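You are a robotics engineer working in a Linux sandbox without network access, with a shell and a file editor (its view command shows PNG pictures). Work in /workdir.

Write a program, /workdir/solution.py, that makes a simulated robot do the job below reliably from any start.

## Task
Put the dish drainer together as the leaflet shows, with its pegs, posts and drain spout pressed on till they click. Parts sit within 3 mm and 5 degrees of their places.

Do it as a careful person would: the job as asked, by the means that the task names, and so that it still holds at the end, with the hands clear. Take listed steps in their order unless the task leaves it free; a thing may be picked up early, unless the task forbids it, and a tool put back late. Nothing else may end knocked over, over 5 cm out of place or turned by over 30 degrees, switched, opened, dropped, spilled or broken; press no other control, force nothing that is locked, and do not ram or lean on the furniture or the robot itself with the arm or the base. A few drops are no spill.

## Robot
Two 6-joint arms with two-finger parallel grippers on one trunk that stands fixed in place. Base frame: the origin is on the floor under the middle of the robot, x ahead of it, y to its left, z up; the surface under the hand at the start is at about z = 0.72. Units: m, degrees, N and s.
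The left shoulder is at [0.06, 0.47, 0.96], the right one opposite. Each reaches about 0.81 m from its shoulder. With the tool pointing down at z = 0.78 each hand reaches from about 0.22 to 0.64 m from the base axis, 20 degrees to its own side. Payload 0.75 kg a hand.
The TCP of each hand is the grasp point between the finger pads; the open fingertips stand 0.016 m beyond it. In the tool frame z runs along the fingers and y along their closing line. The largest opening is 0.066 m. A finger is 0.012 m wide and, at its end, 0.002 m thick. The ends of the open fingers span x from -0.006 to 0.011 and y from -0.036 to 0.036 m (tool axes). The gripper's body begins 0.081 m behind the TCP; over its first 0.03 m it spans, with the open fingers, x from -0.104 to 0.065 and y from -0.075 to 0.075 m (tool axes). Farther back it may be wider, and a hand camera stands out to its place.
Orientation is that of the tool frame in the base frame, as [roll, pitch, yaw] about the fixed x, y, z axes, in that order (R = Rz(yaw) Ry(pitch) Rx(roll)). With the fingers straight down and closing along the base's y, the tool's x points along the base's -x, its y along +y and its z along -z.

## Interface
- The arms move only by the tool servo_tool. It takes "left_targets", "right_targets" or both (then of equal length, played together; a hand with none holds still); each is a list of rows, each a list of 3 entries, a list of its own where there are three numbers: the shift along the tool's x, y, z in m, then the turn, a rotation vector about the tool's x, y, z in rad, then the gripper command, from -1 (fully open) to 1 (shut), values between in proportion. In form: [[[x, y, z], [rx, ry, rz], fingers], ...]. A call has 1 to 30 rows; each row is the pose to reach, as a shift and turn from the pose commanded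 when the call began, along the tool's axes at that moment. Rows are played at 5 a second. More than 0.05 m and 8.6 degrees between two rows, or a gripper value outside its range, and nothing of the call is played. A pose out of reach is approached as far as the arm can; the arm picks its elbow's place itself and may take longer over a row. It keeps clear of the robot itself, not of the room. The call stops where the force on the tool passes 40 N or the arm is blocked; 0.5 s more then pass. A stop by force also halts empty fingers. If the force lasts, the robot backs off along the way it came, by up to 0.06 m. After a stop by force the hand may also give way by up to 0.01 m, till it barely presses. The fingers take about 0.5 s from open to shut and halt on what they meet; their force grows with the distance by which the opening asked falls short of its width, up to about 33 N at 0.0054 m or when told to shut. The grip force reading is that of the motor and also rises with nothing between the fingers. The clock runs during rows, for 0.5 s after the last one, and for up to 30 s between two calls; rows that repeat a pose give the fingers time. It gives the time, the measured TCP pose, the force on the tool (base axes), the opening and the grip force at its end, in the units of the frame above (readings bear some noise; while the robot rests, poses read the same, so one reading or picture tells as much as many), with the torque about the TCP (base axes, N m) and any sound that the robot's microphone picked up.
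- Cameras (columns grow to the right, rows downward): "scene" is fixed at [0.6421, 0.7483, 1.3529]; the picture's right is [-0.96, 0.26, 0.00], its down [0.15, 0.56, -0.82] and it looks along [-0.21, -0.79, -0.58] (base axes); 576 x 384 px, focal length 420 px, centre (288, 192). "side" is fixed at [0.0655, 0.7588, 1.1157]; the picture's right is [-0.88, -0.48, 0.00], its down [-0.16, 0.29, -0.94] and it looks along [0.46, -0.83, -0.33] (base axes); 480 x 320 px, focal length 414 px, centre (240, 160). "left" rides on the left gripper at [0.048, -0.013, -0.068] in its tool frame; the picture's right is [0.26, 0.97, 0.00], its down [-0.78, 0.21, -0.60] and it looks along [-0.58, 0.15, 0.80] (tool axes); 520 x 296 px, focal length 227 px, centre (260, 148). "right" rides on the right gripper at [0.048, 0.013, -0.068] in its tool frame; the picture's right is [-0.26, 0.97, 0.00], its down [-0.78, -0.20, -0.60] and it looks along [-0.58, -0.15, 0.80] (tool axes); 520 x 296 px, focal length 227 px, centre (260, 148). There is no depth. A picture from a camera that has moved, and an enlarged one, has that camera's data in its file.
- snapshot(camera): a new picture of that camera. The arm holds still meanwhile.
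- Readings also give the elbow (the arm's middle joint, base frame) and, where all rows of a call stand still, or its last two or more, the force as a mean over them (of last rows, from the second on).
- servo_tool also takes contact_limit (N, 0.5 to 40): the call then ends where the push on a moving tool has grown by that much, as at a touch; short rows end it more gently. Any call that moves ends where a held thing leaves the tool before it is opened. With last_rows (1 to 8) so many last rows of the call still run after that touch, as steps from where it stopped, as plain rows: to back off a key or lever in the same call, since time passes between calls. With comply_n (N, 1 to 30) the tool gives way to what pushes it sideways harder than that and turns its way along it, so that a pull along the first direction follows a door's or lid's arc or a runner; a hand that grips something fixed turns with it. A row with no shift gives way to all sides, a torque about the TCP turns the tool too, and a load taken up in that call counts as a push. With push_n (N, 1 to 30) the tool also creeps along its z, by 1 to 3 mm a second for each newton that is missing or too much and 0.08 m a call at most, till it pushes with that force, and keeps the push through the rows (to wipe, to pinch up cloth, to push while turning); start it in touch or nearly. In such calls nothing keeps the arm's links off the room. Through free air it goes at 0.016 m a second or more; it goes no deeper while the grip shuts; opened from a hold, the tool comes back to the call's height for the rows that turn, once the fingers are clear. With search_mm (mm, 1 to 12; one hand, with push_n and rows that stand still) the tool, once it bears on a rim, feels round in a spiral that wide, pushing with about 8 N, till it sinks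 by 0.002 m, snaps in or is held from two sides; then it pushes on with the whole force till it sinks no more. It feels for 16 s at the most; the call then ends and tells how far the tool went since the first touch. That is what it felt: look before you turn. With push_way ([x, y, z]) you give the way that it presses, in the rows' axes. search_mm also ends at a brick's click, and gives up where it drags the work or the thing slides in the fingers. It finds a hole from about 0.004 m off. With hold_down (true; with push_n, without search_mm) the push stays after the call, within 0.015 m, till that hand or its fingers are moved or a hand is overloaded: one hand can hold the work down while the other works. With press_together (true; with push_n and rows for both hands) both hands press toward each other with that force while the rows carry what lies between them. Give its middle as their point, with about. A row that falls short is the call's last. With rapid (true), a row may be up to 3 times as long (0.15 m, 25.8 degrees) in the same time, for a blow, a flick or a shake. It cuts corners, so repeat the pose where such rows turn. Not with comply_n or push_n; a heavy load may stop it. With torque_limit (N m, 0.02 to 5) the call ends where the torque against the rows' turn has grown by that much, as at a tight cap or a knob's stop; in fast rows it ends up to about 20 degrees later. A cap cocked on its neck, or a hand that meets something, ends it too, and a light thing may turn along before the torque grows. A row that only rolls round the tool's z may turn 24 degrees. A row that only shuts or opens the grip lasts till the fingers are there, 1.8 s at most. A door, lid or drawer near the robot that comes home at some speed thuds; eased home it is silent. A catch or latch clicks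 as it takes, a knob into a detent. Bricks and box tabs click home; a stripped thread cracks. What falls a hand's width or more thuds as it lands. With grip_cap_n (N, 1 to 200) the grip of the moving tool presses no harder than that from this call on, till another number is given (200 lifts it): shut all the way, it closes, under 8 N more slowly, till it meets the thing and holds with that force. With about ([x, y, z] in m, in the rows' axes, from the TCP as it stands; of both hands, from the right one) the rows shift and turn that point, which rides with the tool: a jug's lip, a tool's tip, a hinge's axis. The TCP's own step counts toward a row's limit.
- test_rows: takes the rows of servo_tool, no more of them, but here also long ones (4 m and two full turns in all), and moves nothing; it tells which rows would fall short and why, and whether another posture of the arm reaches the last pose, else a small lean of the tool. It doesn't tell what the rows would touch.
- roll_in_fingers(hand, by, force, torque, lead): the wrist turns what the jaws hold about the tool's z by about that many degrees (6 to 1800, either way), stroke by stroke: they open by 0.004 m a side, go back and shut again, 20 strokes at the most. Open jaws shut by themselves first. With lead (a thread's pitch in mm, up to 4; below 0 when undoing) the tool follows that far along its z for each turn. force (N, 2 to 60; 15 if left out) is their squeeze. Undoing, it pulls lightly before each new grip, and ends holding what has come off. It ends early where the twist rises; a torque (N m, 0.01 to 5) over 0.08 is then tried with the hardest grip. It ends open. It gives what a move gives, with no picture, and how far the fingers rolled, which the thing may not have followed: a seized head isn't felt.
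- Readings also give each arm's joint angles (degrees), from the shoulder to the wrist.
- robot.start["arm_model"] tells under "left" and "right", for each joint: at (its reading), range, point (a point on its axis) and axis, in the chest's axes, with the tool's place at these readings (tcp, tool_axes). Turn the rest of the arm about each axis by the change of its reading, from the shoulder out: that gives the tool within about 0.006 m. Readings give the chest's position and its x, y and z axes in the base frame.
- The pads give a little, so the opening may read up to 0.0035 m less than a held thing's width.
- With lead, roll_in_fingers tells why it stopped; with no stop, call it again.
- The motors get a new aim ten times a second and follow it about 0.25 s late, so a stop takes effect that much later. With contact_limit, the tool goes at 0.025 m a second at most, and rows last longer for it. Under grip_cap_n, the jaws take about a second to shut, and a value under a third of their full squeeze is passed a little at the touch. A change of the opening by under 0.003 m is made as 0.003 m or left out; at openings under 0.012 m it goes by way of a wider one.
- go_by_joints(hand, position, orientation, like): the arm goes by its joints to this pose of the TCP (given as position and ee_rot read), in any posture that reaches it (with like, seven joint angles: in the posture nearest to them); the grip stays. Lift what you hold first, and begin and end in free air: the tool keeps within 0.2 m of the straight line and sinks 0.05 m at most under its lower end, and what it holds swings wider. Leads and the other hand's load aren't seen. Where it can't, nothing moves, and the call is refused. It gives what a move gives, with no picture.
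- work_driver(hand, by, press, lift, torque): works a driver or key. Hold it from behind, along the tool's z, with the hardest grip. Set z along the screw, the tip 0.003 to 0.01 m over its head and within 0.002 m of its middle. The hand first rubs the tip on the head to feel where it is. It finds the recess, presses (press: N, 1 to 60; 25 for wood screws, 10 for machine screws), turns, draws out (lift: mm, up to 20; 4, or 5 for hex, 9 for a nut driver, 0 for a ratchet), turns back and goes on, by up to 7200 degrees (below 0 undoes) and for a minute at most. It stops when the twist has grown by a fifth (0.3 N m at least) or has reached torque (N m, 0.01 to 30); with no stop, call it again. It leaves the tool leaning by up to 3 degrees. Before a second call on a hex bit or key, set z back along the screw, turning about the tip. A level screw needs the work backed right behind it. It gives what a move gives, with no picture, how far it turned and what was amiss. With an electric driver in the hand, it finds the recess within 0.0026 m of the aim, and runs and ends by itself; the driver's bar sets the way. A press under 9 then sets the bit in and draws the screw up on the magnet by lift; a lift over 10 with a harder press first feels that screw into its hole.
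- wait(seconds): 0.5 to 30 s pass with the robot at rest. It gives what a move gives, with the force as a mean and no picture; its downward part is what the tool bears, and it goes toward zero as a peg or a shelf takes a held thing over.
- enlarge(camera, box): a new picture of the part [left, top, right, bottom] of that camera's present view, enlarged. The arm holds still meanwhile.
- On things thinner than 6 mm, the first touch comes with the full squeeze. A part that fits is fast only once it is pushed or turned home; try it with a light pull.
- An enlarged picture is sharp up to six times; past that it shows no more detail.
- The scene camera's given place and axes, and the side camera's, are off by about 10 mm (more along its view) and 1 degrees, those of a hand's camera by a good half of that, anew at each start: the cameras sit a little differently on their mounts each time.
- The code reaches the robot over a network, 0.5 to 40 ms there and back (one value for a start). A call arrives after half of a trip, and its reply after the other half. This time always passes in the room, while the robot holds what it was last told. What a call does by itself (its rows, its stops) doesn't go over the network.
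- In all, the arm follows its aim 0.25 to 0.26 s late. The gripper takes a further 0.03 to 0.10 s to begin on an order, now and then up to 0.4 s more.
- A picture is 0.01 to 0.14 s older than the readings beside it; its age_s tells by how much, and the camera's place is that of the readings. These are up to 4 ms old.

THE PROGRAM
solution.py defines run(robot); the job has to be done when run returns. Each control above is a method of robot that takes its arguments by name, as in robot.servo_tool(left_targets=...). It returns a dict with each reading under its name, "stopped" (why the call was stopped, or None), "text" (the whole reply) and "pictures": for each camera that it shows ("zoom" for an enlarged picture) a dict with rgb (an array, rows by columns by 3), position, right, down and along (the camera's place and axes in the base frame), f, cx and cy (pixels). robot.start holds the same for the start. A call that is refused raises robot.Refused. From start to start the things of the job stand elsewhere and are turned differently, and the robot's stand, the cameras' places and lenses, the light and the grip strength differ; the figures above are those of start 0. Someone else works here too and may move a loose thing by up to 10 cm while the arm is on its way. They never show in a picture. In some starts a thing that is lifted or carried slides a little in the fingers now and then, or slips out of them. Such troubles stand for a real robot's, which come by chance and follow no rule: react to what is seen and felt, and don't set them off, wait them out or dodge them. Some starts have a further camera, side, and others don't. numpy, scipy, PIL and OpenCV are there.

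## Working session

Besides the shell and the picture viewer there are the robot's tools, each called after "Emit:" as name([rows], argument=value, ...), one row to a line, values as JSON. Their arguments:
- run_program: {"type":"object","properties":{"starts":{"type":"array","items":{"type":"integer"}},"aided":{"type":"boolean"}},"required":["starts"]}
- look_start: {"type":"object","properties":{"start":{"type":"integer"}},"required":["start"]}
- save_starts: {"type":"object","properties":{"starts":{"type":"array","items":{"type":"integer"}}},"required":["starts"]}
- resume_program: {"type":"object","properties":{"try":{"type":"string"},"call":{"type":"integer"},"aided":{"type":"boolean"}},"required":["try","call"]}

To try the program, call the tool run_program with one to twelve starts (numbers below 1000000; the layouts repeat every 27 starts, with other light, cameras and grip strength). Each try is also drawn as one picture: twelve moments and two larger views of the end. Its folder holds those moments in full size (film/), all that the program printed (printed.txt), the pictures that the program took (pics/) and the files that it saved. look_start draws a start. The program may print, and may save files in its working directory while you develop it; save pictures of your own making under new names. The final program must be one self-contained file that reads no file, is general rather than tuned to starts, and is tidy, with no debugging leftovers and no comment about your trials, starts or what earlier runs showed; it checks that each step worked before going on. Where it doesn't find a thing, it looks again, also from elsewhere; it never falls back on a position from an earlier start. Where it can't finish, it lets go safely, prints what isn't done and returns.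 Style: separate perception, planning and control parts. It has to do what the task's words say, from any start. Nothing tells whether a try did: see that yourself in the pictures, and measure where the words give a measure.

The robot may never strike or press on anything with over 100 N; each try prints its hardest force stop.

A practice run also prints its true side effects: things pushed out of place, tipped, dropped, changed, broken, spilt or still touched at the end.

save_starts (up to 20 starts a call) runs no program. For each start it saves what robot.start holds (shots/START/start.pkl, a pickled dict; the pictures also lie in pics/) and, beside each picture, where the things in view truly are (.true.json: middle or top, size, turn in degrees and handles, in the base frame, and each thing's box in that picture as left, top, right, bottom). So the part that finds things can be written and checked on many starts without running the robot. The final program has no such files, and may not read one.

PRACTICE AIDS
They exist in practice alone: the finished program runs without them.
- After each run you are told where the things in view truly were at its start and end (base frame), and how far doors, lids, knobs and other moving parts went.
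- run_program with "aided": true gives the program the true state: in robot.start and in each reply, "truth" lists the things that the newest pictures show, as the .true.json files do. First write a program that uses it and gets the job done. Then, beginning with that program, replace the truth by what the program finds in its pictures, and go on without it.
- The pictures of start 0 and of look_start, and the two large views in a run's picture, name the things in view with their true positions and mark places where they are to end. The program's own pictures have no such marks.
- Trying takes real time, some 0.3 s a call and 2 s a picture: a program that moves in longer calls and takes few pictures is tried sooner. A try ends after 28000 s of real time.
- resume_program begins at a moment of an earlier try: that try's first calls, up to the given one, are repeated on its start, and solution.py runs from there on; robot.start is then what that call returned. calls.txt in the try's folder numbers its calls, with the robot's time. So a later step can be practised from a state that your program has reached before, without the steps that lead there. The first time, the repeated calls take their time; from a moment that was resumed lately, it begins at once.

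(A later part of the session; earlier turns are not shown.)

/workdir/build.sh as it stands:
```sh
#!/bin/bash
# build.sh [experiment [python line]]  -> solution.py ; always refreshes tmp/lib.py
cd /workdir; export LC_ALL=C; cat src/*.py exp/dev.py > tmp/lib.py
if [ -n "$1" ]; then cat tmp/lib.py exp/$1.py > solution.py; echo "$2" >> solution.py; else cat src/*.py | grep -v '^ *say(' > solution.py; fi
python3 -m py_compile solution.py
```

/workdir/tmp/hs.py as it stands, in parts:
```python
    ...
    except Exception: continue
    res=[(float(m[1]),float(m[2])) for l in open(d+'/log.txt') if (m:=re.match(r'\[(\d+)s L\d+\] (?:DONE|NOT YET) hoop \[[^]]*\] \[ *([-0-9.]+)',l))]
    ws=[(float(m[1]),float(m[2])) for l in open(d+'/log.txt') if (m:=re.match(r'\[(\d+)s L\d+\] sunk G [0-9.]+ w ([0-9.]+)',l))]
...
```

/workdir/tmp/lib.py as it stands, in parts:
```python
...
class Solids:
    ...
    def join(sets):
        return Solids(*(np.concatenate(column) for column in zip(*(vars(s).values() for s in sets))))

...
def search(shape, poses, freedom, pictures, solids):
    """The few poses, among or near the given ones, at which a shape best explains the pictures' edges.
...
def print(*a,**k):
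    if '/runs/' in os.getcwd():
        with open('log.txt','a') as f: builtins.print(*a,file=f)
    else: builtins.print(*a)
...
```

```bash
cd /workdir && cat src/p_task.py src/j_parts.py
```

```text
# =============================================================================
# Control, 3: looking round the table, and the job step by step.
# =============================================================================

LOOKOUTS = [(spot, 0.2, steep) for steep in (65, 45)
            for spot in ((0.47, 0), (0.42, 0.34), (0.5, -0.34), (0.7, 0), (0.28, -0.15), (0.28, 0.15), (0.66, 0.42),
                         (0.66, -0.42), (0.32, 0.55), (0.32, -0.55))]
OVER_LEAFLET, OVER_PARTS = 0.31, 0.18


def guesses_for(thing, centre, radius, anyhow):
    """Sets of poses in which to look for a thing in a patch, the likeliest first, each with its freedom."""
    loose = thing.kind in SIDES_UP
    if anyhow and norm((thing.middle - centre)[:2]) < radius:
        near = scattered(np.tile(thing.pose, (GUESSES // 3, 1, 1)), thing.shape.middle, spread(10, 10) * (FREE if loose else LEVEL))
        yield (np.r_[near, tumbled(thing.shape, near, centre[2], (0, 15))], FREE) if loose else (near, LEVEL)
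    lying = strewn(rests_of(thing)[:None if anyhow else 1], centre, radius)
    yield lying, LEVEL
    for tips in ((4, 15), (30, 90)) if anyhow and loose else ():
        yield tumbled(thing.shape, lying, centre[2], tips), FREE


class Lookout:
    def __init__(self, hands):
        self.hands, self.scene = hands, hands.scene
        self.given_up = []

    def face(self, points, steep, lines):
        """Turns the free hands' cameras on some points, along other lines of sight than those listed so far."""
        middle, height = points.mean(0), OVER_LEAFLET if self.scene.first("leaflet") in self.scene.missing else OVER_PARTS
        for arm in sorted(self.scene.arms, key=lambda arm: norm(arm.base.pose[:3, 3] - middle)):
            with contextlib.suppress(Trouble):
                if arm.held:
                    self.hands.rest(arm)
                else:
                    self.hands.watch(arm, points, steep=steep * DEG, shun=lines, height=height)
                    lines.append(middle - arm.camera.pose[:3, 3])

    def photograph(self, spot, radius, steep):
        """The centre of a patch of the table, and pictures of it."""
        centre = np.r_[spot[:2], self.scene.table.pose[2, 3]]
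        patch = np.mgrid[-1:1:7j, -1:1:7j, 1:3:2j].reshape(3, -1).T * (radius, radius, 0.02)
        self.face(centre + 0.7 * patch, steep, [])
        pictures = self.scene.pictures(centre + 1.3 * patch)
        self.scene.fit(pictures, 0.03)
        return centre, pictures

    def take_bearings(self, spot, radius, steep):
        """Finds the tray with any one camera. Looking at it from several sides then brings them all into line.
        Tells whether that has worked."""
        scene, tray, lines = self.scene, self.scene.first("tray"), []
        centre, pictures = self.photograph(spot, radius, steep)
        if not any(scene.find(tray, strewn(rests_of(tray), centre, radius), LEVEL, [picture]) for picture in pictures):
            return False
        useful = set(SHOULDERS)
        for steep in (None, 40, 75, 50):
            if steep:
                self.face(tray.points()[::20], steep, lines)
            useful.update(name for name in scene.cameras if scene.align(name, tray))
        if not all(scene.sees_fingers(arm) for arm in scene.arms):
            scene.lose(tray)
            return False
        scene.cameras = {name: camera for name, camera in scene.cameras.items() if name in useful}
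        return True

    def wanted(self):
        return [thing for thing in self.scene.kit if thing in self.scene.missing and thing not in self.given_up]

    def scan(self, spot, radius, steep, anyhow):
        """Searches a patch of the table for what is missing: standing as usual, or else lying anyhow."""
        centre, pictures = self.photograph(spot, radius, steep)
        absent = []
        for thing in self.wanted():
            if thing.kind not in absent and not any(self.scene.find(thing, *guesses, pictures)
                                                    for guesses in guesses_for(thing, centre, radius, anyhow)):
                absent.append(thing.kind)

    def survey(self):
        outset = self.scene.belief.saved()
        for view in LOOKOUTS:
            if self.take_bearings(*view):
                break
            self.scene.belief.restore(outset)
            self.scene.move("wait", seconds=0.5)
        else:
            raise Trouble("the tray isn't to be found")
        for view in LOOKOUTS:
            if self.wanted():
                self.scan(*view, anyhow=False)

    def seek(self):
        """Looks for lost things: near where they were, from several sides, and then everywhere."""
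        spots = [thing.middle for thing in self.wanted() if thing.local[:2, 3].any()]
        spots += [thing.taken_at for thing in self.wanted() if thing.taken_at is not None]
        views = [(spot, radius, steep) for radius, steep in ((0.11, 65), (0.2, 65), (0.07, 40), (0.11, 80)) for spot in spots]
        for view in views + LOOKOUTS:
            if self.wanted():
                self.scan(*view, anyhow=True)
        self.given_up += self.wanted()

    def check(self):
        """Makes sure that nothing has been moved meanwhile."""
        scene = self.scene
        matches = scene.fit(scene.pictures(np.vstack([thing.points()[::5] for thing in scene.things])), 0.03)
        for thing in scene.things:
            family = scene.family(thing)
            merit = support(matches, family)
            doubted = thing.parent is scene.table if merit is None else merit < CONVINCING
            if doubted and family[-1].kind in KINDS and thing in scene.things:
                with contextlib.suppress(Trouble):
                    self.look_closer(thing)
        self.seek()

    def look_closer(self, thing):
        for arm in self.scene.arms:
            if arm.held is thing:
                around = apply(arm.tool.pose, 0.06 * np.r_[np.eye(3), -np.eye(3)] + 0.02 * Z)
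                self.hands.watch(self.scene.other(arm), around, shun=[DICE.normal(size=3)])
        self.hands.confirm(thing)


class Place:
    """A seat that the leaflet shows."""

    def __init__(self, scene, kind, base, seat):
        self.scene, self.kind, self.base, self.seat = scene, kind, scene.first(base), seat
        self.tries, self.presses, self.clicked = 0, 0, False

    @property
    def home(self):
        return self.base.pose @ self.seat

    def offset(self, part):
        return inv(KINDS[self.kind].nearest(self.home, part.pose)) @ part.pose

    @property
    def part(self):
        """The part that has entered this seat, if any."""
        return next((thing for thing in self.scene.things
                     if thing.kind == self.kind and KINDS[self.kind].entered(self.offset(thing))), None)

    def claim(self):
        """A part that was lost from sight and has turned up in this seat rides with the base again."""
        if (part := self.part) and part.parent is self.scene.table and self.base in self.scene.things:
            self.scene.attach(part, self.base, part.pose, spread(0.5, 1))

    def done(self):
        """Whether a part sits well; after several tries, whether it is within the job's bounds at all.
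        A click may go unheard, so a part that stays home after two full presses counts as fast, too."""
        if not (part := self.part) or part.parent is not self.base:
            return False
        if KINDS[self.kind].clicks and (self.clicked or self.presses < 2):
            return self.clicked
        offset, share = self.offset(part), 0.72 if self.tries < 6 else 0.9
        shift = norm(apply(offset, part.shape.middle) - part.shape.middle)
        turn = angle_between(offset[:3, 2], Z) if len(KINDS[self.kind].turns) > 4 else norm(rotvec(offset))
        return shift < share * 3 * MM and turn < share * 5 * DEG


class Job:
    MOST_TRIES = 10

    def __init__(self, robot):
        self.scene = Scene(robot)
        self.planner = Planner(self.scene)
        self.hands = Hands(self.scene, self.planner)
        self.lookout = Lookout(self.hands)
        self.places = [Place(self.scene, kind, base, seat) for kind, base, seats in STEPS for seat in seats]

    def held(self):
        return [arm.held for arm in self.scene.arms if arm.held]

    def spares(self, kind):
        used = [place.part for place in self.places]
        return [thing for thing in self.scene.things if thing.kind == kind and thing not in used]

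    def goal(self, place):
        """The home, the way to it and the arms that may do it: for a level push the other one holds the tray."""
        axis = place.home[:3, 2]
        placers = [arm for arm in self.scene.arms if axis[2] > 0.5 or self.planner.hold(self.scene.other(arm), place.base)]
        return place.home, axis * (KINDS[place.kind].mouth + HOVER), placers

    def fetch(self, part, plan, goal):
        """Gets the part into the hand that is to put it. Gives the pose to put it in."""
        for _ in range(4):
            passed = part in self.held()
            if passed and not plan.second:
                return plan.seat
            if passed:
                self.hands.hand_over(part, plan)
                plan = plan._replace(first=plan.second, second=None)
            else:
                self.hands.take(part, plan.first)
                self.hands.lift(part)
            revised = self.planner.plan(part, *goal, bearable=math.inf if passed else BEARABLE)
            plan = revised if revised.first else plan
            self.hands.check_hold(part, plan.first)
        raise Trouble(f"the {part.kind} doesn't come to lie right in the hand")

    def move_aside(self, part, *onward):
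        """Lays a part on the table where it can go on from. Tells whether there is such a place."""
        plan = self.planner.stopover(part, *onward)
        if plan.first:
            self.hands.lay_down(part, self.fetch(part, plan, (plan.seat, Z * LIFT, self.scene.arms)))
        return bool(plan.first)

    def rearrange(self, part, goal):
        """Moves a part that can't be brought home as things lie, or else the tray."""
        if self.move_aside(part, *goal) or (self.held() and self.move_aside(part)):
            return
        if not (shift := goal and self.planner.tray_shift(part, *goal)):
            raise Trouble(f"there is no way to handle the {part.kind}")
        self.hands.drag(self.scene.first("tray"), *shift)

    def fill(self, place):
        goal, entered = self.goal(place), place.part
        afresh = place.tries % 4 == 0 and not entered
        if not entered:
            place.presses, place.clicked = 0, False
        if self.held() and (afresh or self.held()[0].kind != place.kind):
            return self.rearrange(self.held()[0], ())
        parts = [entered] if entered else self.held() or self.spares(place.kind)
        if not parts or place.base not in self.scene.things:
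            if place.tries <= 2:
                self.lookout.given_up.clear()
            raise Trouble(f"the {place.base.kind if parts else place.kind} isn't to be found")
        part, plan = min(((part, self.planner.plan(part, *goal)) for part in parts),
                         key=lambda choice: choice[1].cost + norm(choice[0].middle - place.home[:3, 3]))
        if entered and not plan.first:
            raise Trouble(f"there is no room to set the {part.kind} right")
        if not plan.first:
            return self.rearrange(part, goal)
        base = place.base.pose
        if entered and not self.held():
            self.hands.take(part, plan.first)
        target = KINDS[place.kind].nearest(goal[0], part.pose) if entered else self.fetch(part, plan, goal)
        fitting = Fitting(self.hands, part, place.base, inv(base) @ target)
        try:
            fitting.run()
        finally:
            place.clicked |= fitting.clicked()
            place.presses += fitting.pressed
        self.hands.confirm(part)

    def inspect(self):
        """Looks over the finished work from close by."""
        tray = self.scene.first("tray")
        for arm in self.scene.arms:
            self.hands.watch(arm, tray.points()[::20] + Z * 0.04, steep=45 * DEG, height=0.16)
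        for thing in self.scene.family(tray):
            self.hands.confirm(thing)

    def heed_pops(self):
        """A pop tells that something has come off. Whatever stands proud then has to be pressed on anew."""
        if "pop" in self.scene.sounds and not self.held():
            self.inspect()
            self.scene.sounds.clear()
            for place in self.places:
                if place.part and place.offset(place.part)[2, 3] > 0.8 * MM:
                    place.presses, place.clicked = 0, False

    def next_place(self):
        """The first place that is empty, or whose part can be set right now."""
        for place in self.places:
            if not (part := place.part):
                return place if place.tries < self.MOST_TRIES else None
            if place.tries < 2 * self.MOST_TRIES and not place.done() and self.held() in ([], [part]):
                return place

    def work(self):
        self.lookout.survey()
        for _ in range(self.MOST_TRIES * len(self.places)):
            try:
                self.lookout.check()
                for place in self.places:
                    place.claim()
                self.heed_pops()
                if not (place := self.next_place()):
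                    return
                place.tries += 1
                self.fill(place)
                if all(place.done() for place in self.places):
                    self.inspect()
            except Trouble as trouble:
                print(f"Trying again: {trouble}")
                self.hands.recover()

    def finish(self):
        for part in self.held():
            with contextlib.suppress(Trouble):
                self.move_aside(part)
        for arm in self.scene.arms:
            with contextlib.suppress(Trouble):
                self.hands.rest(arm)
        left = [place.kind for place in self.places if not place.done()]
        print("Not done: " + ", ".join(left) if left else "The drainer is put together.")


def run(robot):
    job = Job(robot)
    try:
        job.work()
    except Trouble as trouble:
        print(f"Giving up: {trouble}")
    job.finish()


# =============================================================================
# Planning, 1: how each kind of part may be held, and where it belongs.
# =============================================================================

FINGERTIP = np.array([3 * MM, 0, 15.55 * MM, 1])
WRIST = np.array([0, 0, -HAND, 1])


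def grasps(point, closing, width, cost=0.0, beyond=10, tilts=range(0, 360, 10)):
    """All ways to close along a line on a point (mm), with the fingertips so far beyond it."""
    return [(pose(np.multiply(point, MM), turn_onto(Y, closing) @ rot(Y * tilt * DEG))
             @ pose(beyond * MM * Z - FINGERTIP[:3]), width * MM, cost) for tilt in tilts]


def rail_grasps(underside, width, cost):
    """Across the rail anywhere along it, also askew, with the fingertips just clear of what it lies on."""
    for along, roll, tilt in itertools.product(range(-147, 148, 21), range(-25, 26, 5), range(-60, 61, 10)):
        height = max(4 - abs(roll) / 6, 1.2) + (width / 2 + 2.2) * abs(math.sin(roll * DEG)) + 4.5 * abs(math.sin(tilt * DEG))
        tips = underside @ pose((along * MM, 0, height * MM), rot(X * roll * DEG) @ rot(Y * (180 + tilt) * DEG))
        yield tips @ pose(-FINGERTIP[:3]), width * MM, cost + (along / 70) ** 2 + (roll / 8) ** 2


class Kind:
    """turns: how many turns about its z look alike; mouth: how far from home it meets its seat (mm);
    tips: what has to find its way in (mm); clicks: whether it has to be pressed on."""

    def __init__(self, turns, mouth, tips, clicks, *families):
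        self.turns = np.array([flat_pose(0, 0, 0, 2 * math.pi * k / turns) for k in range(turns)])
        self.mouth, self.tips, self.clicks = mouth * MM, np.array(tips) * MM, clicks
        self.grasps, self.widths, self.costs = map(np.array, zip(*itertools.chain(*families)))

    def nearest(self, home, T):
        """Of the poses that look like home, the one nearest to T."""
        return max(home @ self.turns, key=lambda turned: turned[:3, 0] @ T[:3, 0])

    def entered(self, offset):
        """Whether a part that stands so to its home has found its way in."""
        tips = apply(offset, self.tips) - self.tips
        return np.abs(tips[:, :2]).max() < 4 * MM and tips[:, 2].max() < self.mouth - 1.5 * MM and offset[2, 2] > 0.95


KINDS = {
    "tray": Kind(1, 0, [], False, *(grasps((NIPPLE[0] + aside, 158.4, 29), sign * Y, 2.6, abs(aside) / 10, 5)
                                    for aside in (-15, 0, 15) for sign in SIGNS)),
    "hoop": Kind(2, 16.7, [(45, 0, 0), (-45, 0, 0)], False,
                 *(grasps((0, 0, 88), rot(X * roll * DEG) @ Y, 11.8, beyond=8) for roll in range(-90, 91, 10)),
                 *(grasps((0, 0, 88), rot(X * roll * DEG) @ Y, 11.8, 4, 3) for roll in (-90, -75, 75, 90)),
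                 *(grasps((sign * 31, 0, 86.4), Y, 5.8, 4, 5) for sign in SIGNS),
                 *(grasps((sign * 45, 0, 55), closing, 5.8, 4, 6) for sign in SIGNS for closing in (X, Y))),
    "peg": Kind(24, 13.8, [(0, 0, 0)], True, grasps((0, 0, 88), Y, 15, 0.3), grasps((0, 0, 72), Y, 16),
                grasps((0, 0, 42), Y, 18, 0.3), *(grasps((0, 0, height), Y, 17, 4, 4.5) for height in (80, 55, 25))),
    "cup": Kind(2, 12.3, [(28, 28, 0), (-28, 28, 0), (28, -28, 0), (-28, -28, 0)], False,
                *(grasps(np.cross(Z, across) * aside + Z * height, across, 56, abs(aside) / 20 + abs(height - 58) / 40)
                  for across in (X, Y) for aside in (-13, 0, 13) for height in (62, 45, 25))),
    "divider": Kind(2, 68.5, [(0, 24, 0), (0, -24, 0)], False, grasps((0, 0, 84), X, 11.3, beyond=7),
                    grasps((0, 0, 83), Y, 26.8, 1, 3),
                    *(grasps((0, aside, height), X, 3.7, 0.5, 7) for aside in (-14, 14) for height in (62, 44))),
    "spout": Kind(24, 13.6, [(0, 0, 0)], True, grasps((0, 0, 30), Y, 16.6, 0, 6), grasps((0, 0, 30), Y, 16.6, 1, 3),
                  grasps((0, 0, 41), Y, 16.6, 1, 6), grasps((0, 0, 8), Y, 20.7, 1, 6),
                  *(grasps((0, 0, 24.85), sign * Z, 49.7, 3, 4, [0]) for sign in SIGNS)),
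    "post": Kind(24, 14.4, [(0, 0, 0)], True, grasps((0, 0, 80), Y, 8.2, 0, 6),
                 *(grasps((0, 0, height), Y, 16, 3) for height in (60, 45, 24))),
    "rail": Kind(2, 16.3, [(145, 0, 0), (-145, 0, 0)], False, rail_grasps(pose(), 19.6, 0),
                 rail_grasps(pose((0, -9.8 * MM, 6.25 * MM), turn_onto(Z, Y)), 12.5, 8)),
}


# The leaflet's steps: the kind of part, what it goes onto, and its seats there.
STEPS = (("hoop", "tray", [seat(0, y, TRAY_FLOOR) for y in HOOP_ROWS]),
         ("peg", "tray", [seat(x, y, 21) for x, y in PEG_STUDS]),
         ("cup", "tray", [seat(*CUP_FRAME[:2], TRAY_FLOOR)]),
         ("divider", "cup", [seat(0, 0, 3)]),
         ("spout", "tray", [pose(NIPPLE * MM, turn_onto(Z, -Y))]),
         ("post", "tray", [seat(x, y, 34.2) for x, y in CORNERS]),
         ("rail", "tray", [seat(x, 0, 104.1, math.pi / 2) for x in (90, -90)]))
```

```bash
cd /workdir && ls runs/052_start2289/pics | grep -E '^(1121|1135|1136|1159|1160)_' ; ls runs/052_start2289/pics | sed 's/_.*//' | sort -n | uniq | sed -n '1,12p' | tr '\n' ' '; awk '$4=="enlarge"{n++; if($2>925 && $2<1072) printf "%s:%s:%d ", $1,$2,n}' runs/052_start2289/calls.txt; echo; echo;  awk '$4=="enlarge"{n++} $4=="go_by_joints"{printf "%s:%s:%d ", $1,$2,n}' runs/052_start2375/calls.txt
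```

```text
000 006 007 008 009 010 011 012 013 014 015 016 1110:928.1:618 1111:928.2:619 1112:928.2:620 1121:934.4:621 1122:934.5:622 1123:934.5:623 1127:950.0:624 1128:950.1:625 1135:957.8:626 1136:957.8:627 1139:959.7:628 1140:959.7:629 1143:961.6:630 1144:961.6:631 1147:963.5:632 1148:963.5:633 1151:965.3:634 1152:965.4:635 1155:967.6:636 1156:967.7:637 1159:969.5:638 1160:969.5:639 1171:982.3:640 1172:982.3:641 1173:982.6:642 1174:982.7:643 1177:985.5:644 1178:985.6:645 1179:986.6:646 1180:986.7:647 1185:990.5:648 1191:995.5:649 1192:995.6:650 1196:999.1:651 1197:999.2:652 1210:1010.8:653 1211:1010.9:654 1214:1012.6:655 1215:1012.7:656 1218:1014.5:657 1219:1014.5:658 1222:1016.3:659 1223:1016.3:660 1226:1018.2:661 1227:1018.2:662 1230:1020.0:663 1231:1020.0:664 1234:1022.0:665 1235:1022.0:666 1238:1023.8:667 1239:1023.8:668 1242:1026.1:669 1243:1026.1:670 1246:1028.0:671 1247:1028.0:672 1250:1029.9:673 1251:1029.9:674 1254:1031.8:675 1255:1031.8:676 1266:1044.5:677 1267:1044.5:678 1275:1055.4:679 1278:1058.1:680 1279:1058.2:681 1280:1058.7:682 1281:1058.7:683 1282:1059.5:684 1283:1059.5:685 1287:1071.4:686 1288:1071.4:687 1289:1071.4:688 1290:1071.4:689 

1:0.8:0 2:1.5:0 1248:1103.1:672 1251:1116.7:672 1372:1215.0:724 1391:1228.1:731 
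```

```bash
cd /workdir && ls runs/052_start2289/pics | grep -E '^(112[0-9]|113[0-9])_' | grep png | tr '\n' ' '; cat > tmp/strip.py <<'E'
import sys,glob,json,cv2,numpy as np
d,a,b=sys.argv[1],int(sys.argv[2]),int(sys.argv[3]); cols=int(sys.argv[4]); W=int(sys.argv[5]) if len(sys.argv)>5 else 320
ims=[]
for k in range(a,b+1):
    for f in glob.glob(f'/workdir/runs/{d}/pics/{k:03d}_*.png'):
        i=cv2.imread(f); H=int(W*0.62); s=min(W/i.shape[1],H/i.shape[0]); i=cv2.resize(i,None,fx=s,fy=s,interpolation=cv2.INTER_AREA)
        i=np.clip(255*(i/255.)**0.7,0,255).astype(np.uint8)
        M=np.zeros((H,W,3),np.uint8); M[:i.shape[0],:i.shape[1]]=i[:H,:W]; cv2.putText(M,str(k),(3,14),0,0.5,(0,255,255),1); ims.append(M)
while len(ims)%cols: ims.append(0*ims[0])
cv2.imwrite('/workdir/tmp/strip.png',np.vstack([np.hstack(ims[k:k+cols]) for k in range(0,len(ims),cols)]))
E
python3 tmp/strip.py 052_start2289 1122 1186 4 400
```

```text
1124_zoom.png 1125_zoom.png 1126_zoom.png 1127_zoom.png 1128_zoom.png 1130_zoom.png 1131_zoom.png 1132_zoom.png 1139_zoom.png 
```

View /workdir/tmp/strip.png

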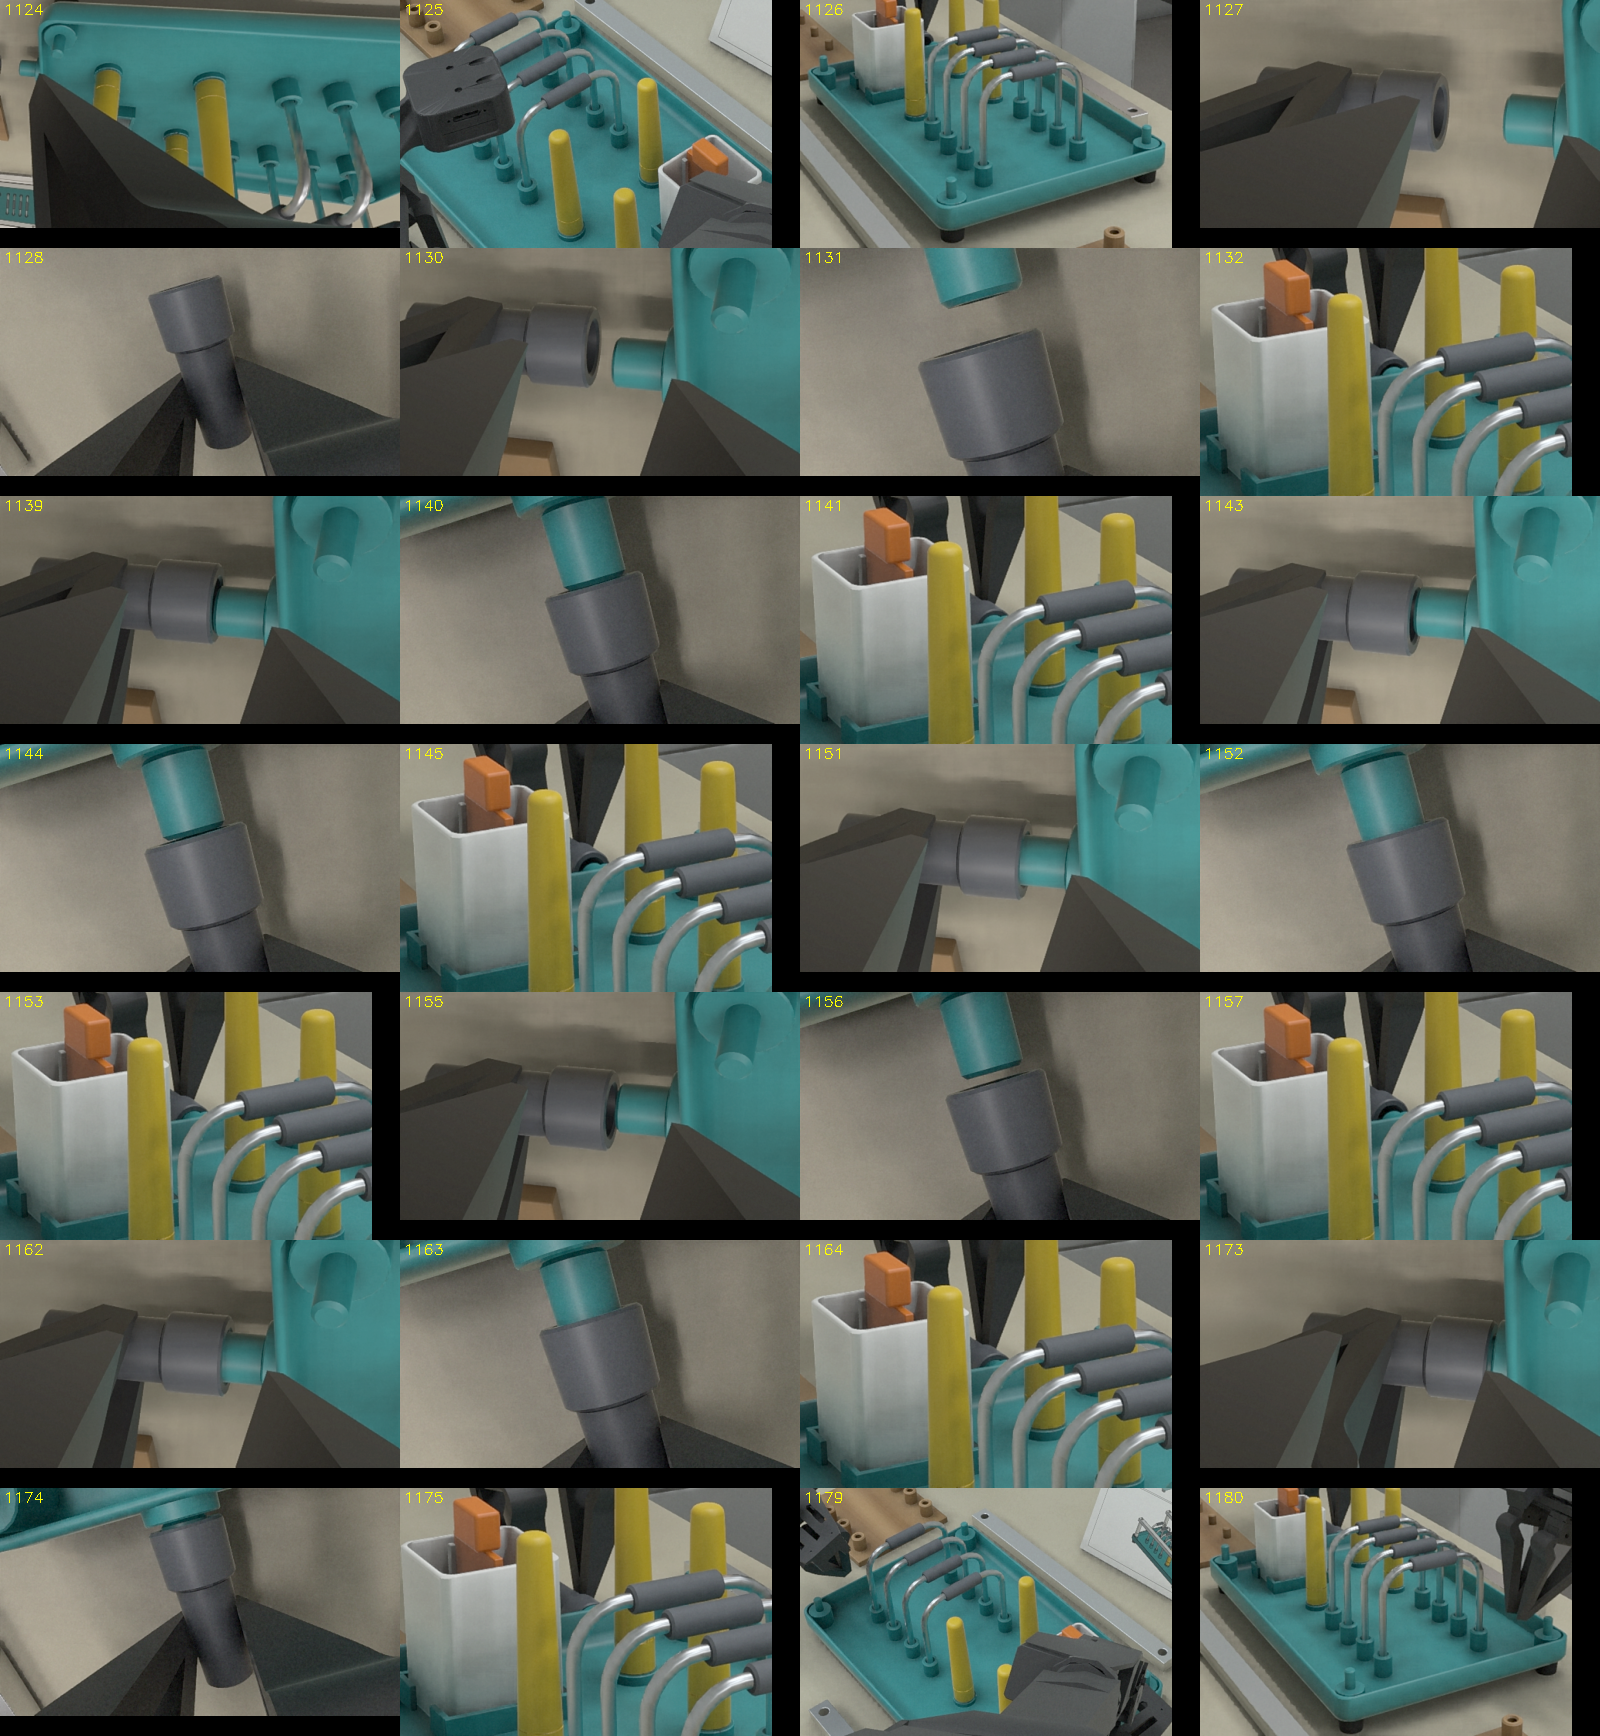

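```bash
cd /workdir && python3 tmp/strip.py 052_start2289 1187 1252 4 360
```

```text
(no output)
```

View /workdir/tmp/strip.png

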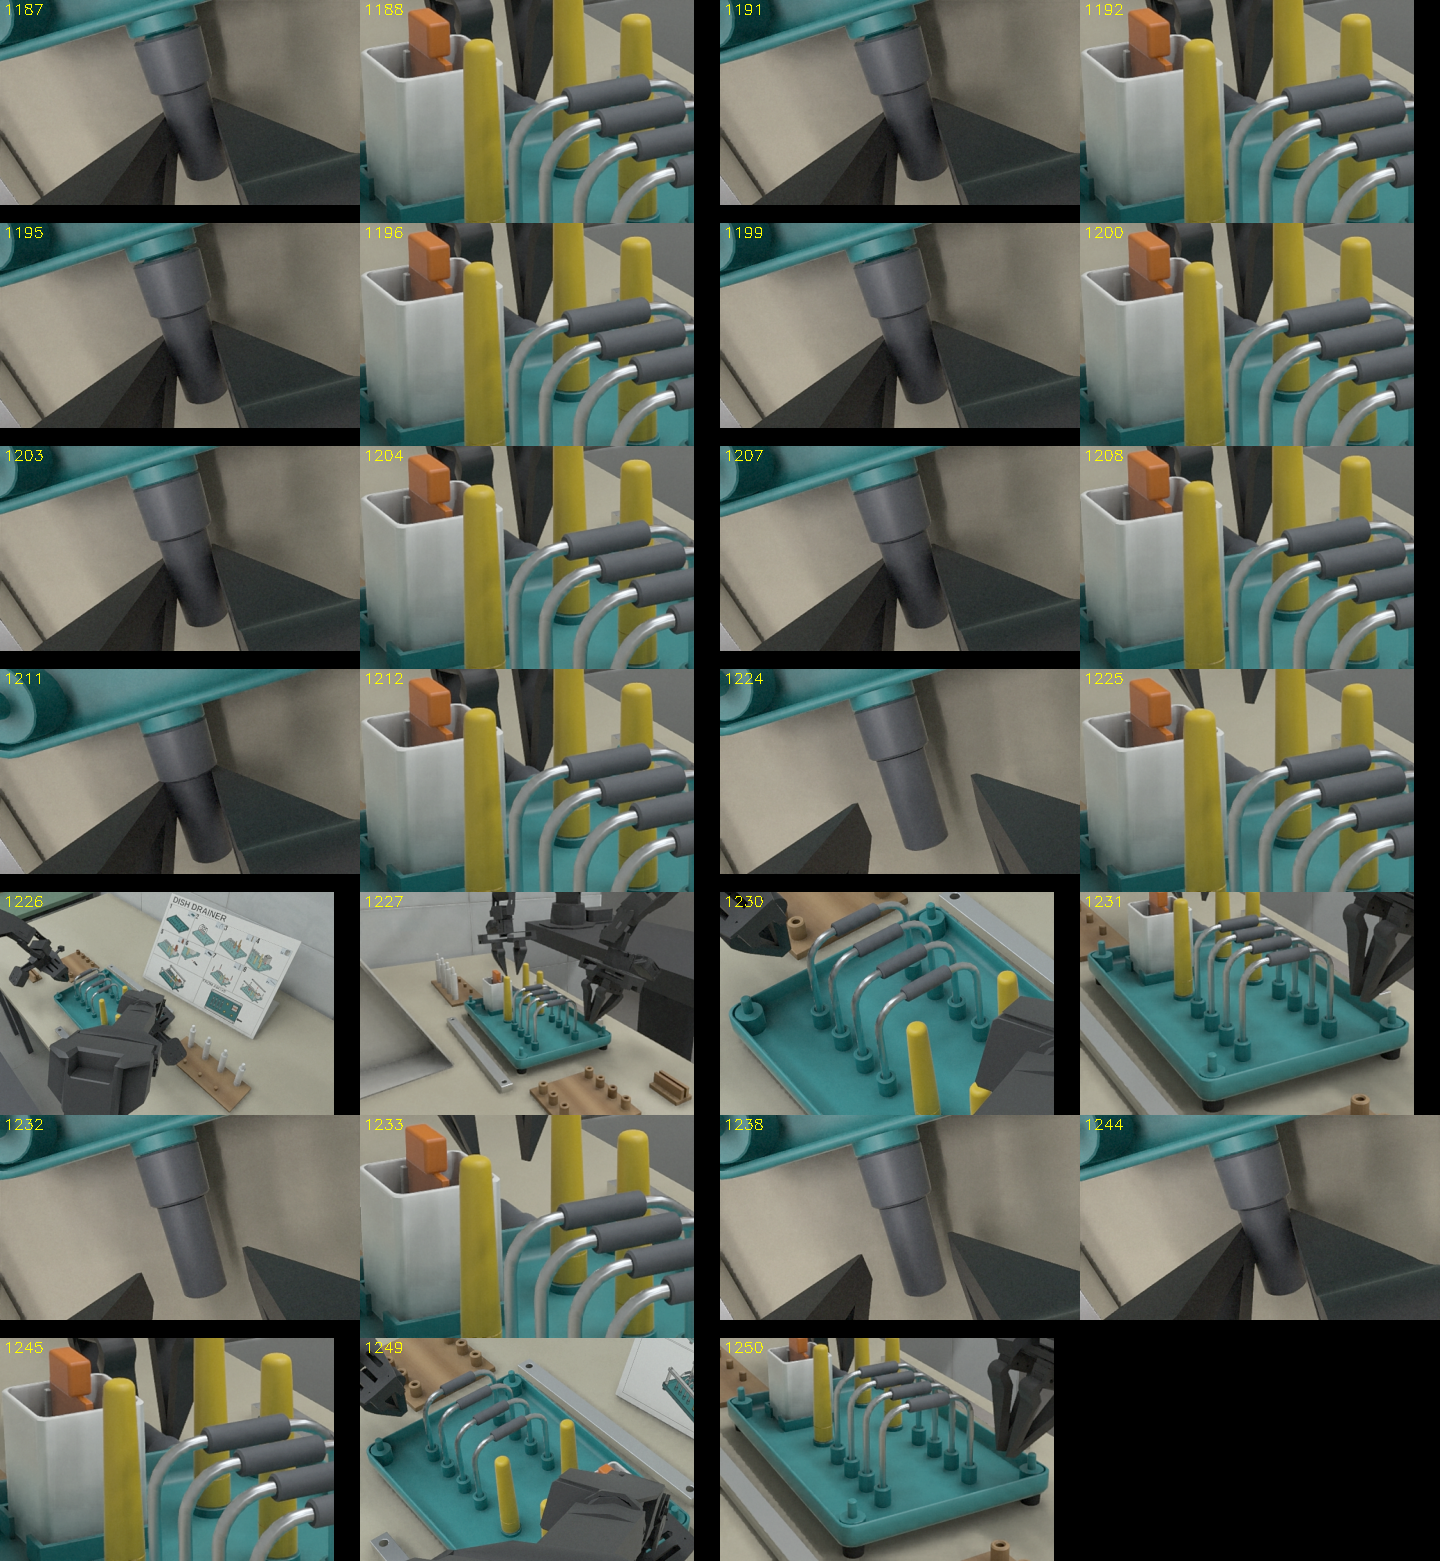

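```bash
cd /workdir && python3 tmp/strip.py 052_start2289 1262 1340 5 300
```

```text
(no output)
```

View /workdir/tmp/strip.png

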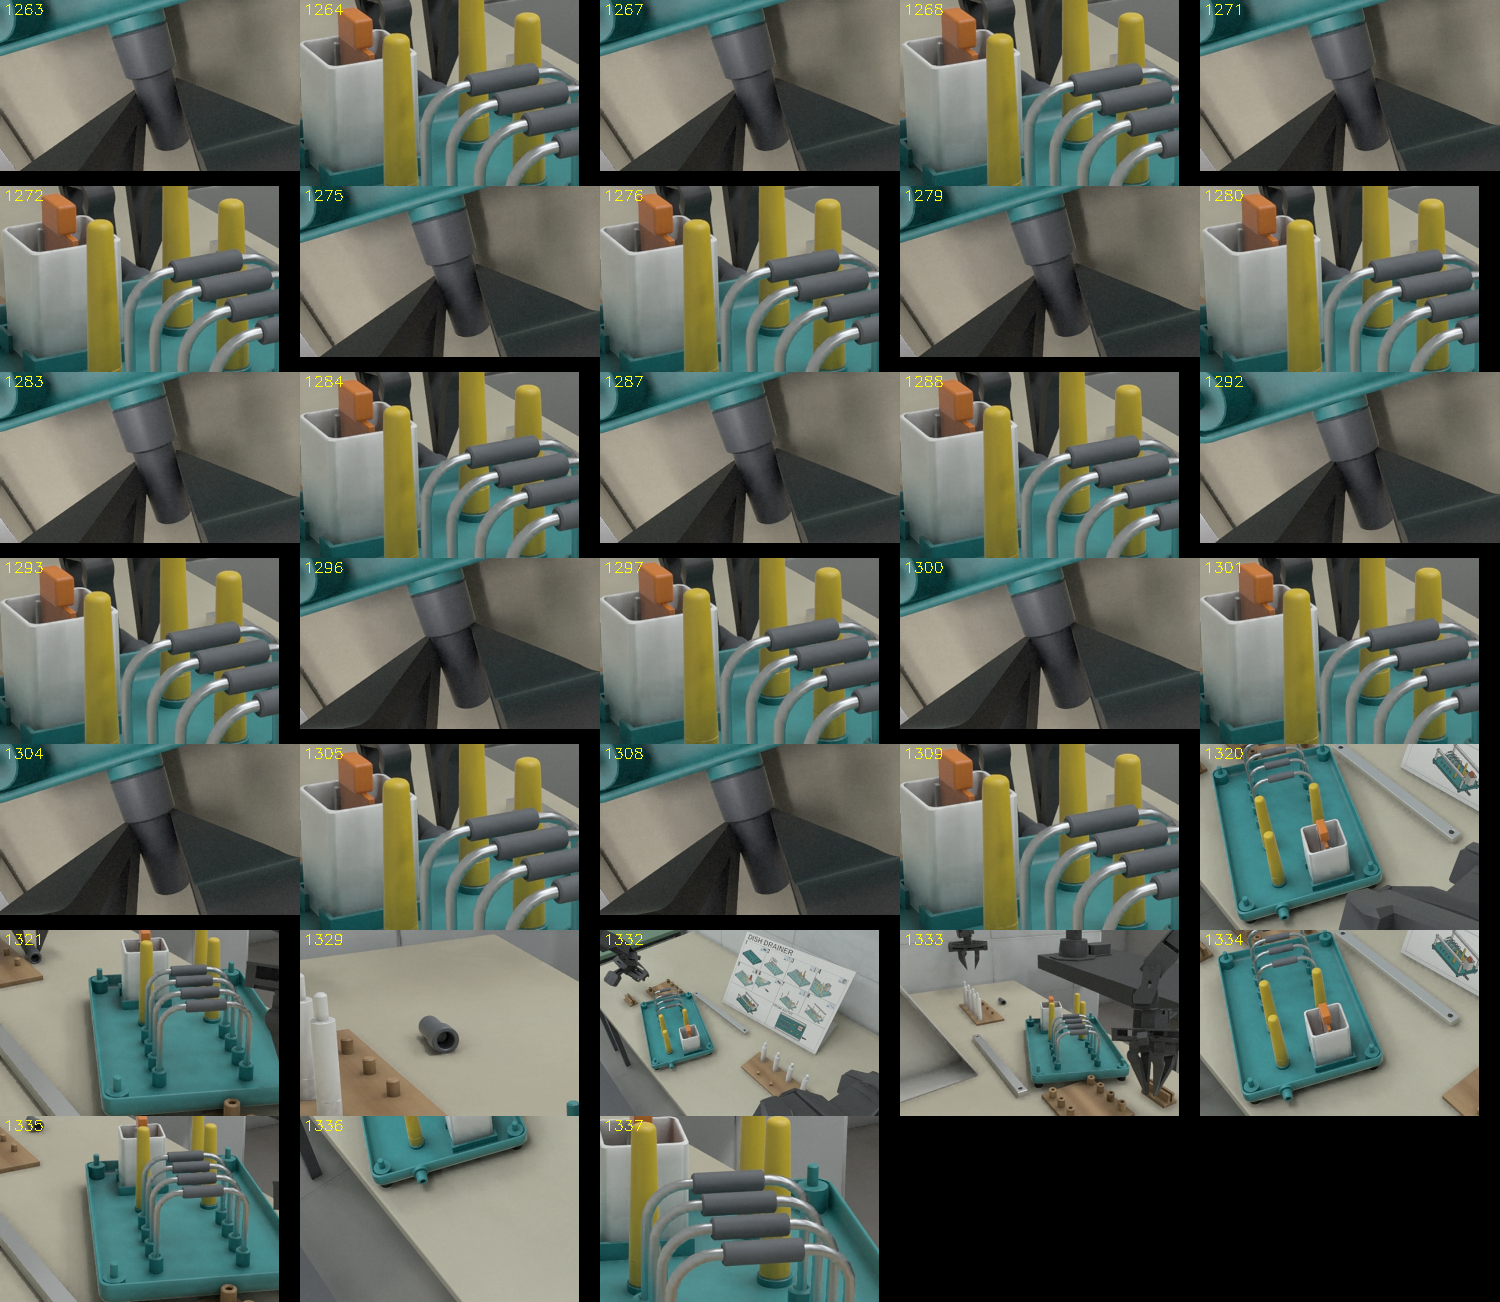

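```bash
cd /workdir; uniq -c runs/052_start2375/printed.txt | cut -c1-170; cat runs/0[34]*/log.txt runs/05*/log.txt 2>/dev/null | grep TEXT | sed -E 's/[-0-9.]+/N/g' | cut -c1-230 | sort | uniq -c | sort -rn | head -20
```

```text
      2 Letting go of the spout in its seat: stopped in row 1 (right hand): the arm was blocked; the commanded pose is now the measured one
    143 Trying again: the tray isn't where it was
      1 Not done: hoop, hoop, hoop, hoop, peg, peg, peg, cup, divider, spout, post, post, post, post, rail, rail
    449    TEXT ['heard: snap']
     13    TEXT ['stops so far: N, the hardest at N N']
      8    TEXT ['stops so far: N, the hardest at N N', 'stopped in row N (left hand): the force on the tool passed its limit at N N (the readings are from after the stop); the commanded pose is now the measured one']
      6    TEXT ['stopped in row N (right hand): the held thing left the tool; the commanded pose is now the measured one']
      3    TEXT ['stopped in row N (left hand): the held thing left the tool; the commanded pose is now the measured one']
      3    TEXT ['heard: snap', 'stops so far: N, the hardest at N N']
      2    TEXT ['heard: pop']
      1    TEXT ['stops so far: N, the hardest at N N', 'stopped in row N (right hand): the force on the tool passed its limit at N N (the readings are from after the stop); the commanded pose is now the measured one']
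      1    TEXT ['stops so far: N, the hardest at N N', 'stopped in row N (right hand): the arm was blocked; the commanded pose is now the measured one']
      1    TEXT ['stops so far: N']
      1    TEXT ['stops so far: N', 'stopped in row N (right hand): the arm was blocked; the commanded pose is now the measured one']
      1    TEXT ['heard: thud']
```

```bash
cd /workdir && cat tmp/pl.py; for f in runs/04[6-9]*/log.txt runs/05[01]*/log.txt; do awk -v f=$f '/===== spout/{s=1} /===== post/{s=0} s&&/ press /{last=$4; n++} s&&/(DONE|NOT YET) spout/{printf "%s:%s(%d) ", substr(f,6,length(f)-13), last, n}' $f; done
```

```text
import sys; sys.path.insert(0,'/workdir/tmp')
from lib import *
np.set_printoptions(precision=1,suppress=True,linewidth=200)
for p in pickle.load(open(f'/workdir/runs/{sys.argv[1]}/plays.pkl','rb')):
    if float(sys.argv[2])<p['t']<float(sys.argv[3]):
        S=SHOULDERS[p['side']]
        print(p['side'][0],p['t'],p['held'],len(p['c']),np.degrees(p['c'][-1]),np.degrees(p['q']),(S@tool_pose(p['q']))[:3,3]/MM,p['F'])
046_start244:15.5(3) 046_start273:22.5(5) 046_start730:12.0(2) 046_start759:22.5(5) 046_start794:19.0(4) 046_start833:15.5(3) 047_start1032:19.0(4) 047_start1061:22.5(5) 047_start1089:19.0(4) 047_start1117:19.0(4) 047_start1147:(0) 047_start1147:22.5(5) 047_start1177:19.0(4) 047_start1206:15.5(3) 047_start1236:19.0(4) 047_start1267:15.5(3) 047_start1295:(0) 047_start1295:19.0(4) 047_start1310:19.0(4) 051_start1757:19.0(4) 051_start1782:22.5(5) 051_start1814:(0) 051_start1814:19.0(4) 051_start1843:15.5(3) 051_start1875:22.5(5) 051_start1905:19.0(4) 051_start1934:22.5(5) 051_start1963:22.5(5) 051_start1991:19.0(4) 051_start2020:15.5(3) 
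```

```bash
cd /workdir && grep -n -B8 -A22 "sounds" src/g_scene.py | sed -n 1,110p; grep -l "arm was blocked" runs/0[345]*/log.txt
```

```text
82-        self.shots = robot.start["pictures"]
83-        self.table = self.belief.track(Frame(pose(Z * TABLE_HEIGHT)), spread((0, 0, 8), 0))
84-        self.platform = Thing("platform", pose())
85-        self.arms = [Arm(side, self.belief, robot.start) for side in SHOULDERS]
86-        self.cameras = {arm.side: arm.camera for arm in self.arms}
87-        for name in ("scene", "side"):
88-            if name in self.shots:
89-                self.cameras[name] = self.belief.track(Frame(camera_pose(self.shots[name])), spread((12, 12, 20), 1.2))
90:        self.sounds = []
91-        self.kit, self.missing = [], []
92-        for kind, load in KIT:
93-            self.missing.append(Thing(kind, pose(), self.table))
94-            self.kit += self.missing[-1:] + [Thing(part, place, self.missing[-1]) for part, place in load]
95-        for thing in self.kit:
96-            self.belief.track(thing, spread(0.6, 1))
97-
98-    def call(self, control, **arguments):
99-        """Works one of the robot's controls, and listens meanwhile."""
100-        try:
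101-            reply = getattr(self.robot, control)(**arguments)
102-        except self.robot.Refused as refusal:
103-            raise Trouble(str(refusal)) from refusal
104:        self.sounds += re.findall("snap|click|pop", " ".join(re.findall("heard.*", reply["text"])))
105-        return reply
106-
107-    def move(self, control, **arguments):
108-        reply = self.call(control, **arguments)
109-        for arm in self.arms:
110-            arm.read(reply)
111-        return reply
112-
113-    @property
114-    def things(self):
115-        gone = [member for thing in self.missing for member in self.family(thing)]
116-        return [thing for thing in self.kit if thing not in gone]
117-
118-    def first(self, kind):
119-        return next(thing for thing in self.kit if thing.kind == kind)
120-
121-    def family(self, thing):
122-        """The thing and all that it carries."""
123-        return [thing] + [member for child in self.kit if child.parent is thing for member in self.family(child)]
124-
125-    def other(self, arm):
126-        return self.arms[arm is self.arms[0]]
runs/031_start132/log.txt
```

```bash
cd /workdir && python3 - <<'E'
import glob,re,collections
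# per press sequence: kind, heights, heard?
out=collections.defaultdict(list)
for f in sorted(glob.glob('runs/0[345]*/log.txt')):
    kind=None; seq=[]; heard=False
    for l in open(f):
        m=re.search(r'===== (\w+)',l)
        if m: kind=m.group(1)
        m=re.search(r'\] press ([\d.]+) .* off \[\s*(\S+)\s+(\S+)\s+(\S+?)\s*\]',l)
        if m: seq.append((float(m.group(1)),float(m.group(4))))
        m=re.search(r'(DONE|NOT YET) (\w+)',l)
        if m and seq:
            out[m.group(2),m.group(1)].append((f[5:-8],seq)); seq=[]
for k,v in out.items(): print(k,len(v))
for k,v in out.items():
    if k[1]!='DONE':
        for f,s in v:
            if f[:3]>='036': print(k[0],f,' '.join(f'{a:.0f}:{b:.1f}' for a,b in s))
print()
for f,s in out['spout','DONE'][-27:]: print(f,' '.join(f'{a:.0f}:{b:.1f}' for a,b in s))
E
```

```text
('peg', 'DONE') 186
('post', 'DONE') 215
('spout', 'DONE') 56
('hoop', 'DONE') 2
('post', 'NOT YET') 1
('peg', 'NOT YET') 2
peg 051_start1843 8:6.3 12:6.4 16:5.5 19:4.9 22:4.8 26:0.6 30:0.4 33:0.6 36:0.6 40:0.6
peg 051_start1934 8:5.8 12:5.5 16:5.0 19:4.2 22:4.2 26:4.1 30:1.9 33:0.3 36:0.3

046_start244 8:1.1 12:1.0 16:-0.2
046_start273 8:1.3 12:1.4 16:1.2 19:0.8 22:-0.1
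046_start730 8:1.0 12:-0.1
046_start759 8:1.4 12:1.3 16:1.3 19:1.0 22:0.2
046_start794 8:1.3 12:1.3 16:1.2 19:0.0
046_start833 8:1.2 12:1.1 16:0.7
047_start1032 8:1.5 12:1.4 16:1.3 19:0.1
047_start1061 8:1.1 12:1.1 16:1.1 19:0.8 22:-0.1
047_start1089 8:1.1 12:1.2 16:1.1 19:0.3
047_start1117 8:1.4 12:1.2 16:1.2 19:0.4
047_start1147 8:1.7 12:1.6 16:1.5 19:1.6 22:0.7
047_start1177 8:1.7 12:1.4 16:1.3 19:1.1
047_start1206 8:1.3 12:1.3 16:-0.3
047_start1236 8:1.3 12:1.4 16:1.2 19:0.0
047_start1267 8:0.5 12:0.7 16:-0.0
047_start1295 8:1.4 12:1.2 16:1.1 19:-0.4
047_start1310 8:1.4 12:1.4 16:1.3 19:0.1
051_start1757 8:1.4 12:1.4 16:1.2 19:0.3
051_start1782 8:1.6 12:1.5 16:1.3 19:1.0 22:0.1
051_start1814 8:1.4 12:1.4 16:1.2 19:-0.1
051_start1843 8:1.3 12:1.4 16:0.0
051_start1875 8:1.2 12:1.1 16:1.0 19:1.0 22:-0.1
051_start1905 8:1.5 12:1.4 16:1.2 19:0.1
051_start1934 8:1.3 12:1.4 16:1.3 19:1.2 22:0.1
051_start1963 8:1.2 12:1.1 16:1.1 19:0.9 22:0.1
051_start1991 8:1.7 12:1.7 16:1.3 19:0.6
051_start2020 8:1.1 12:1.1 16:0.4
```

```bash
cd /workdir && ./build.sh main "ONLY=[9]; MAXT=1
Fitting.clicked=lambda self: False
_run=run
def run(robot):
    _run(robot); pickle.dump(PLAYS,open('plays.pkl','wb'))"
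```

```text
(no output)
```

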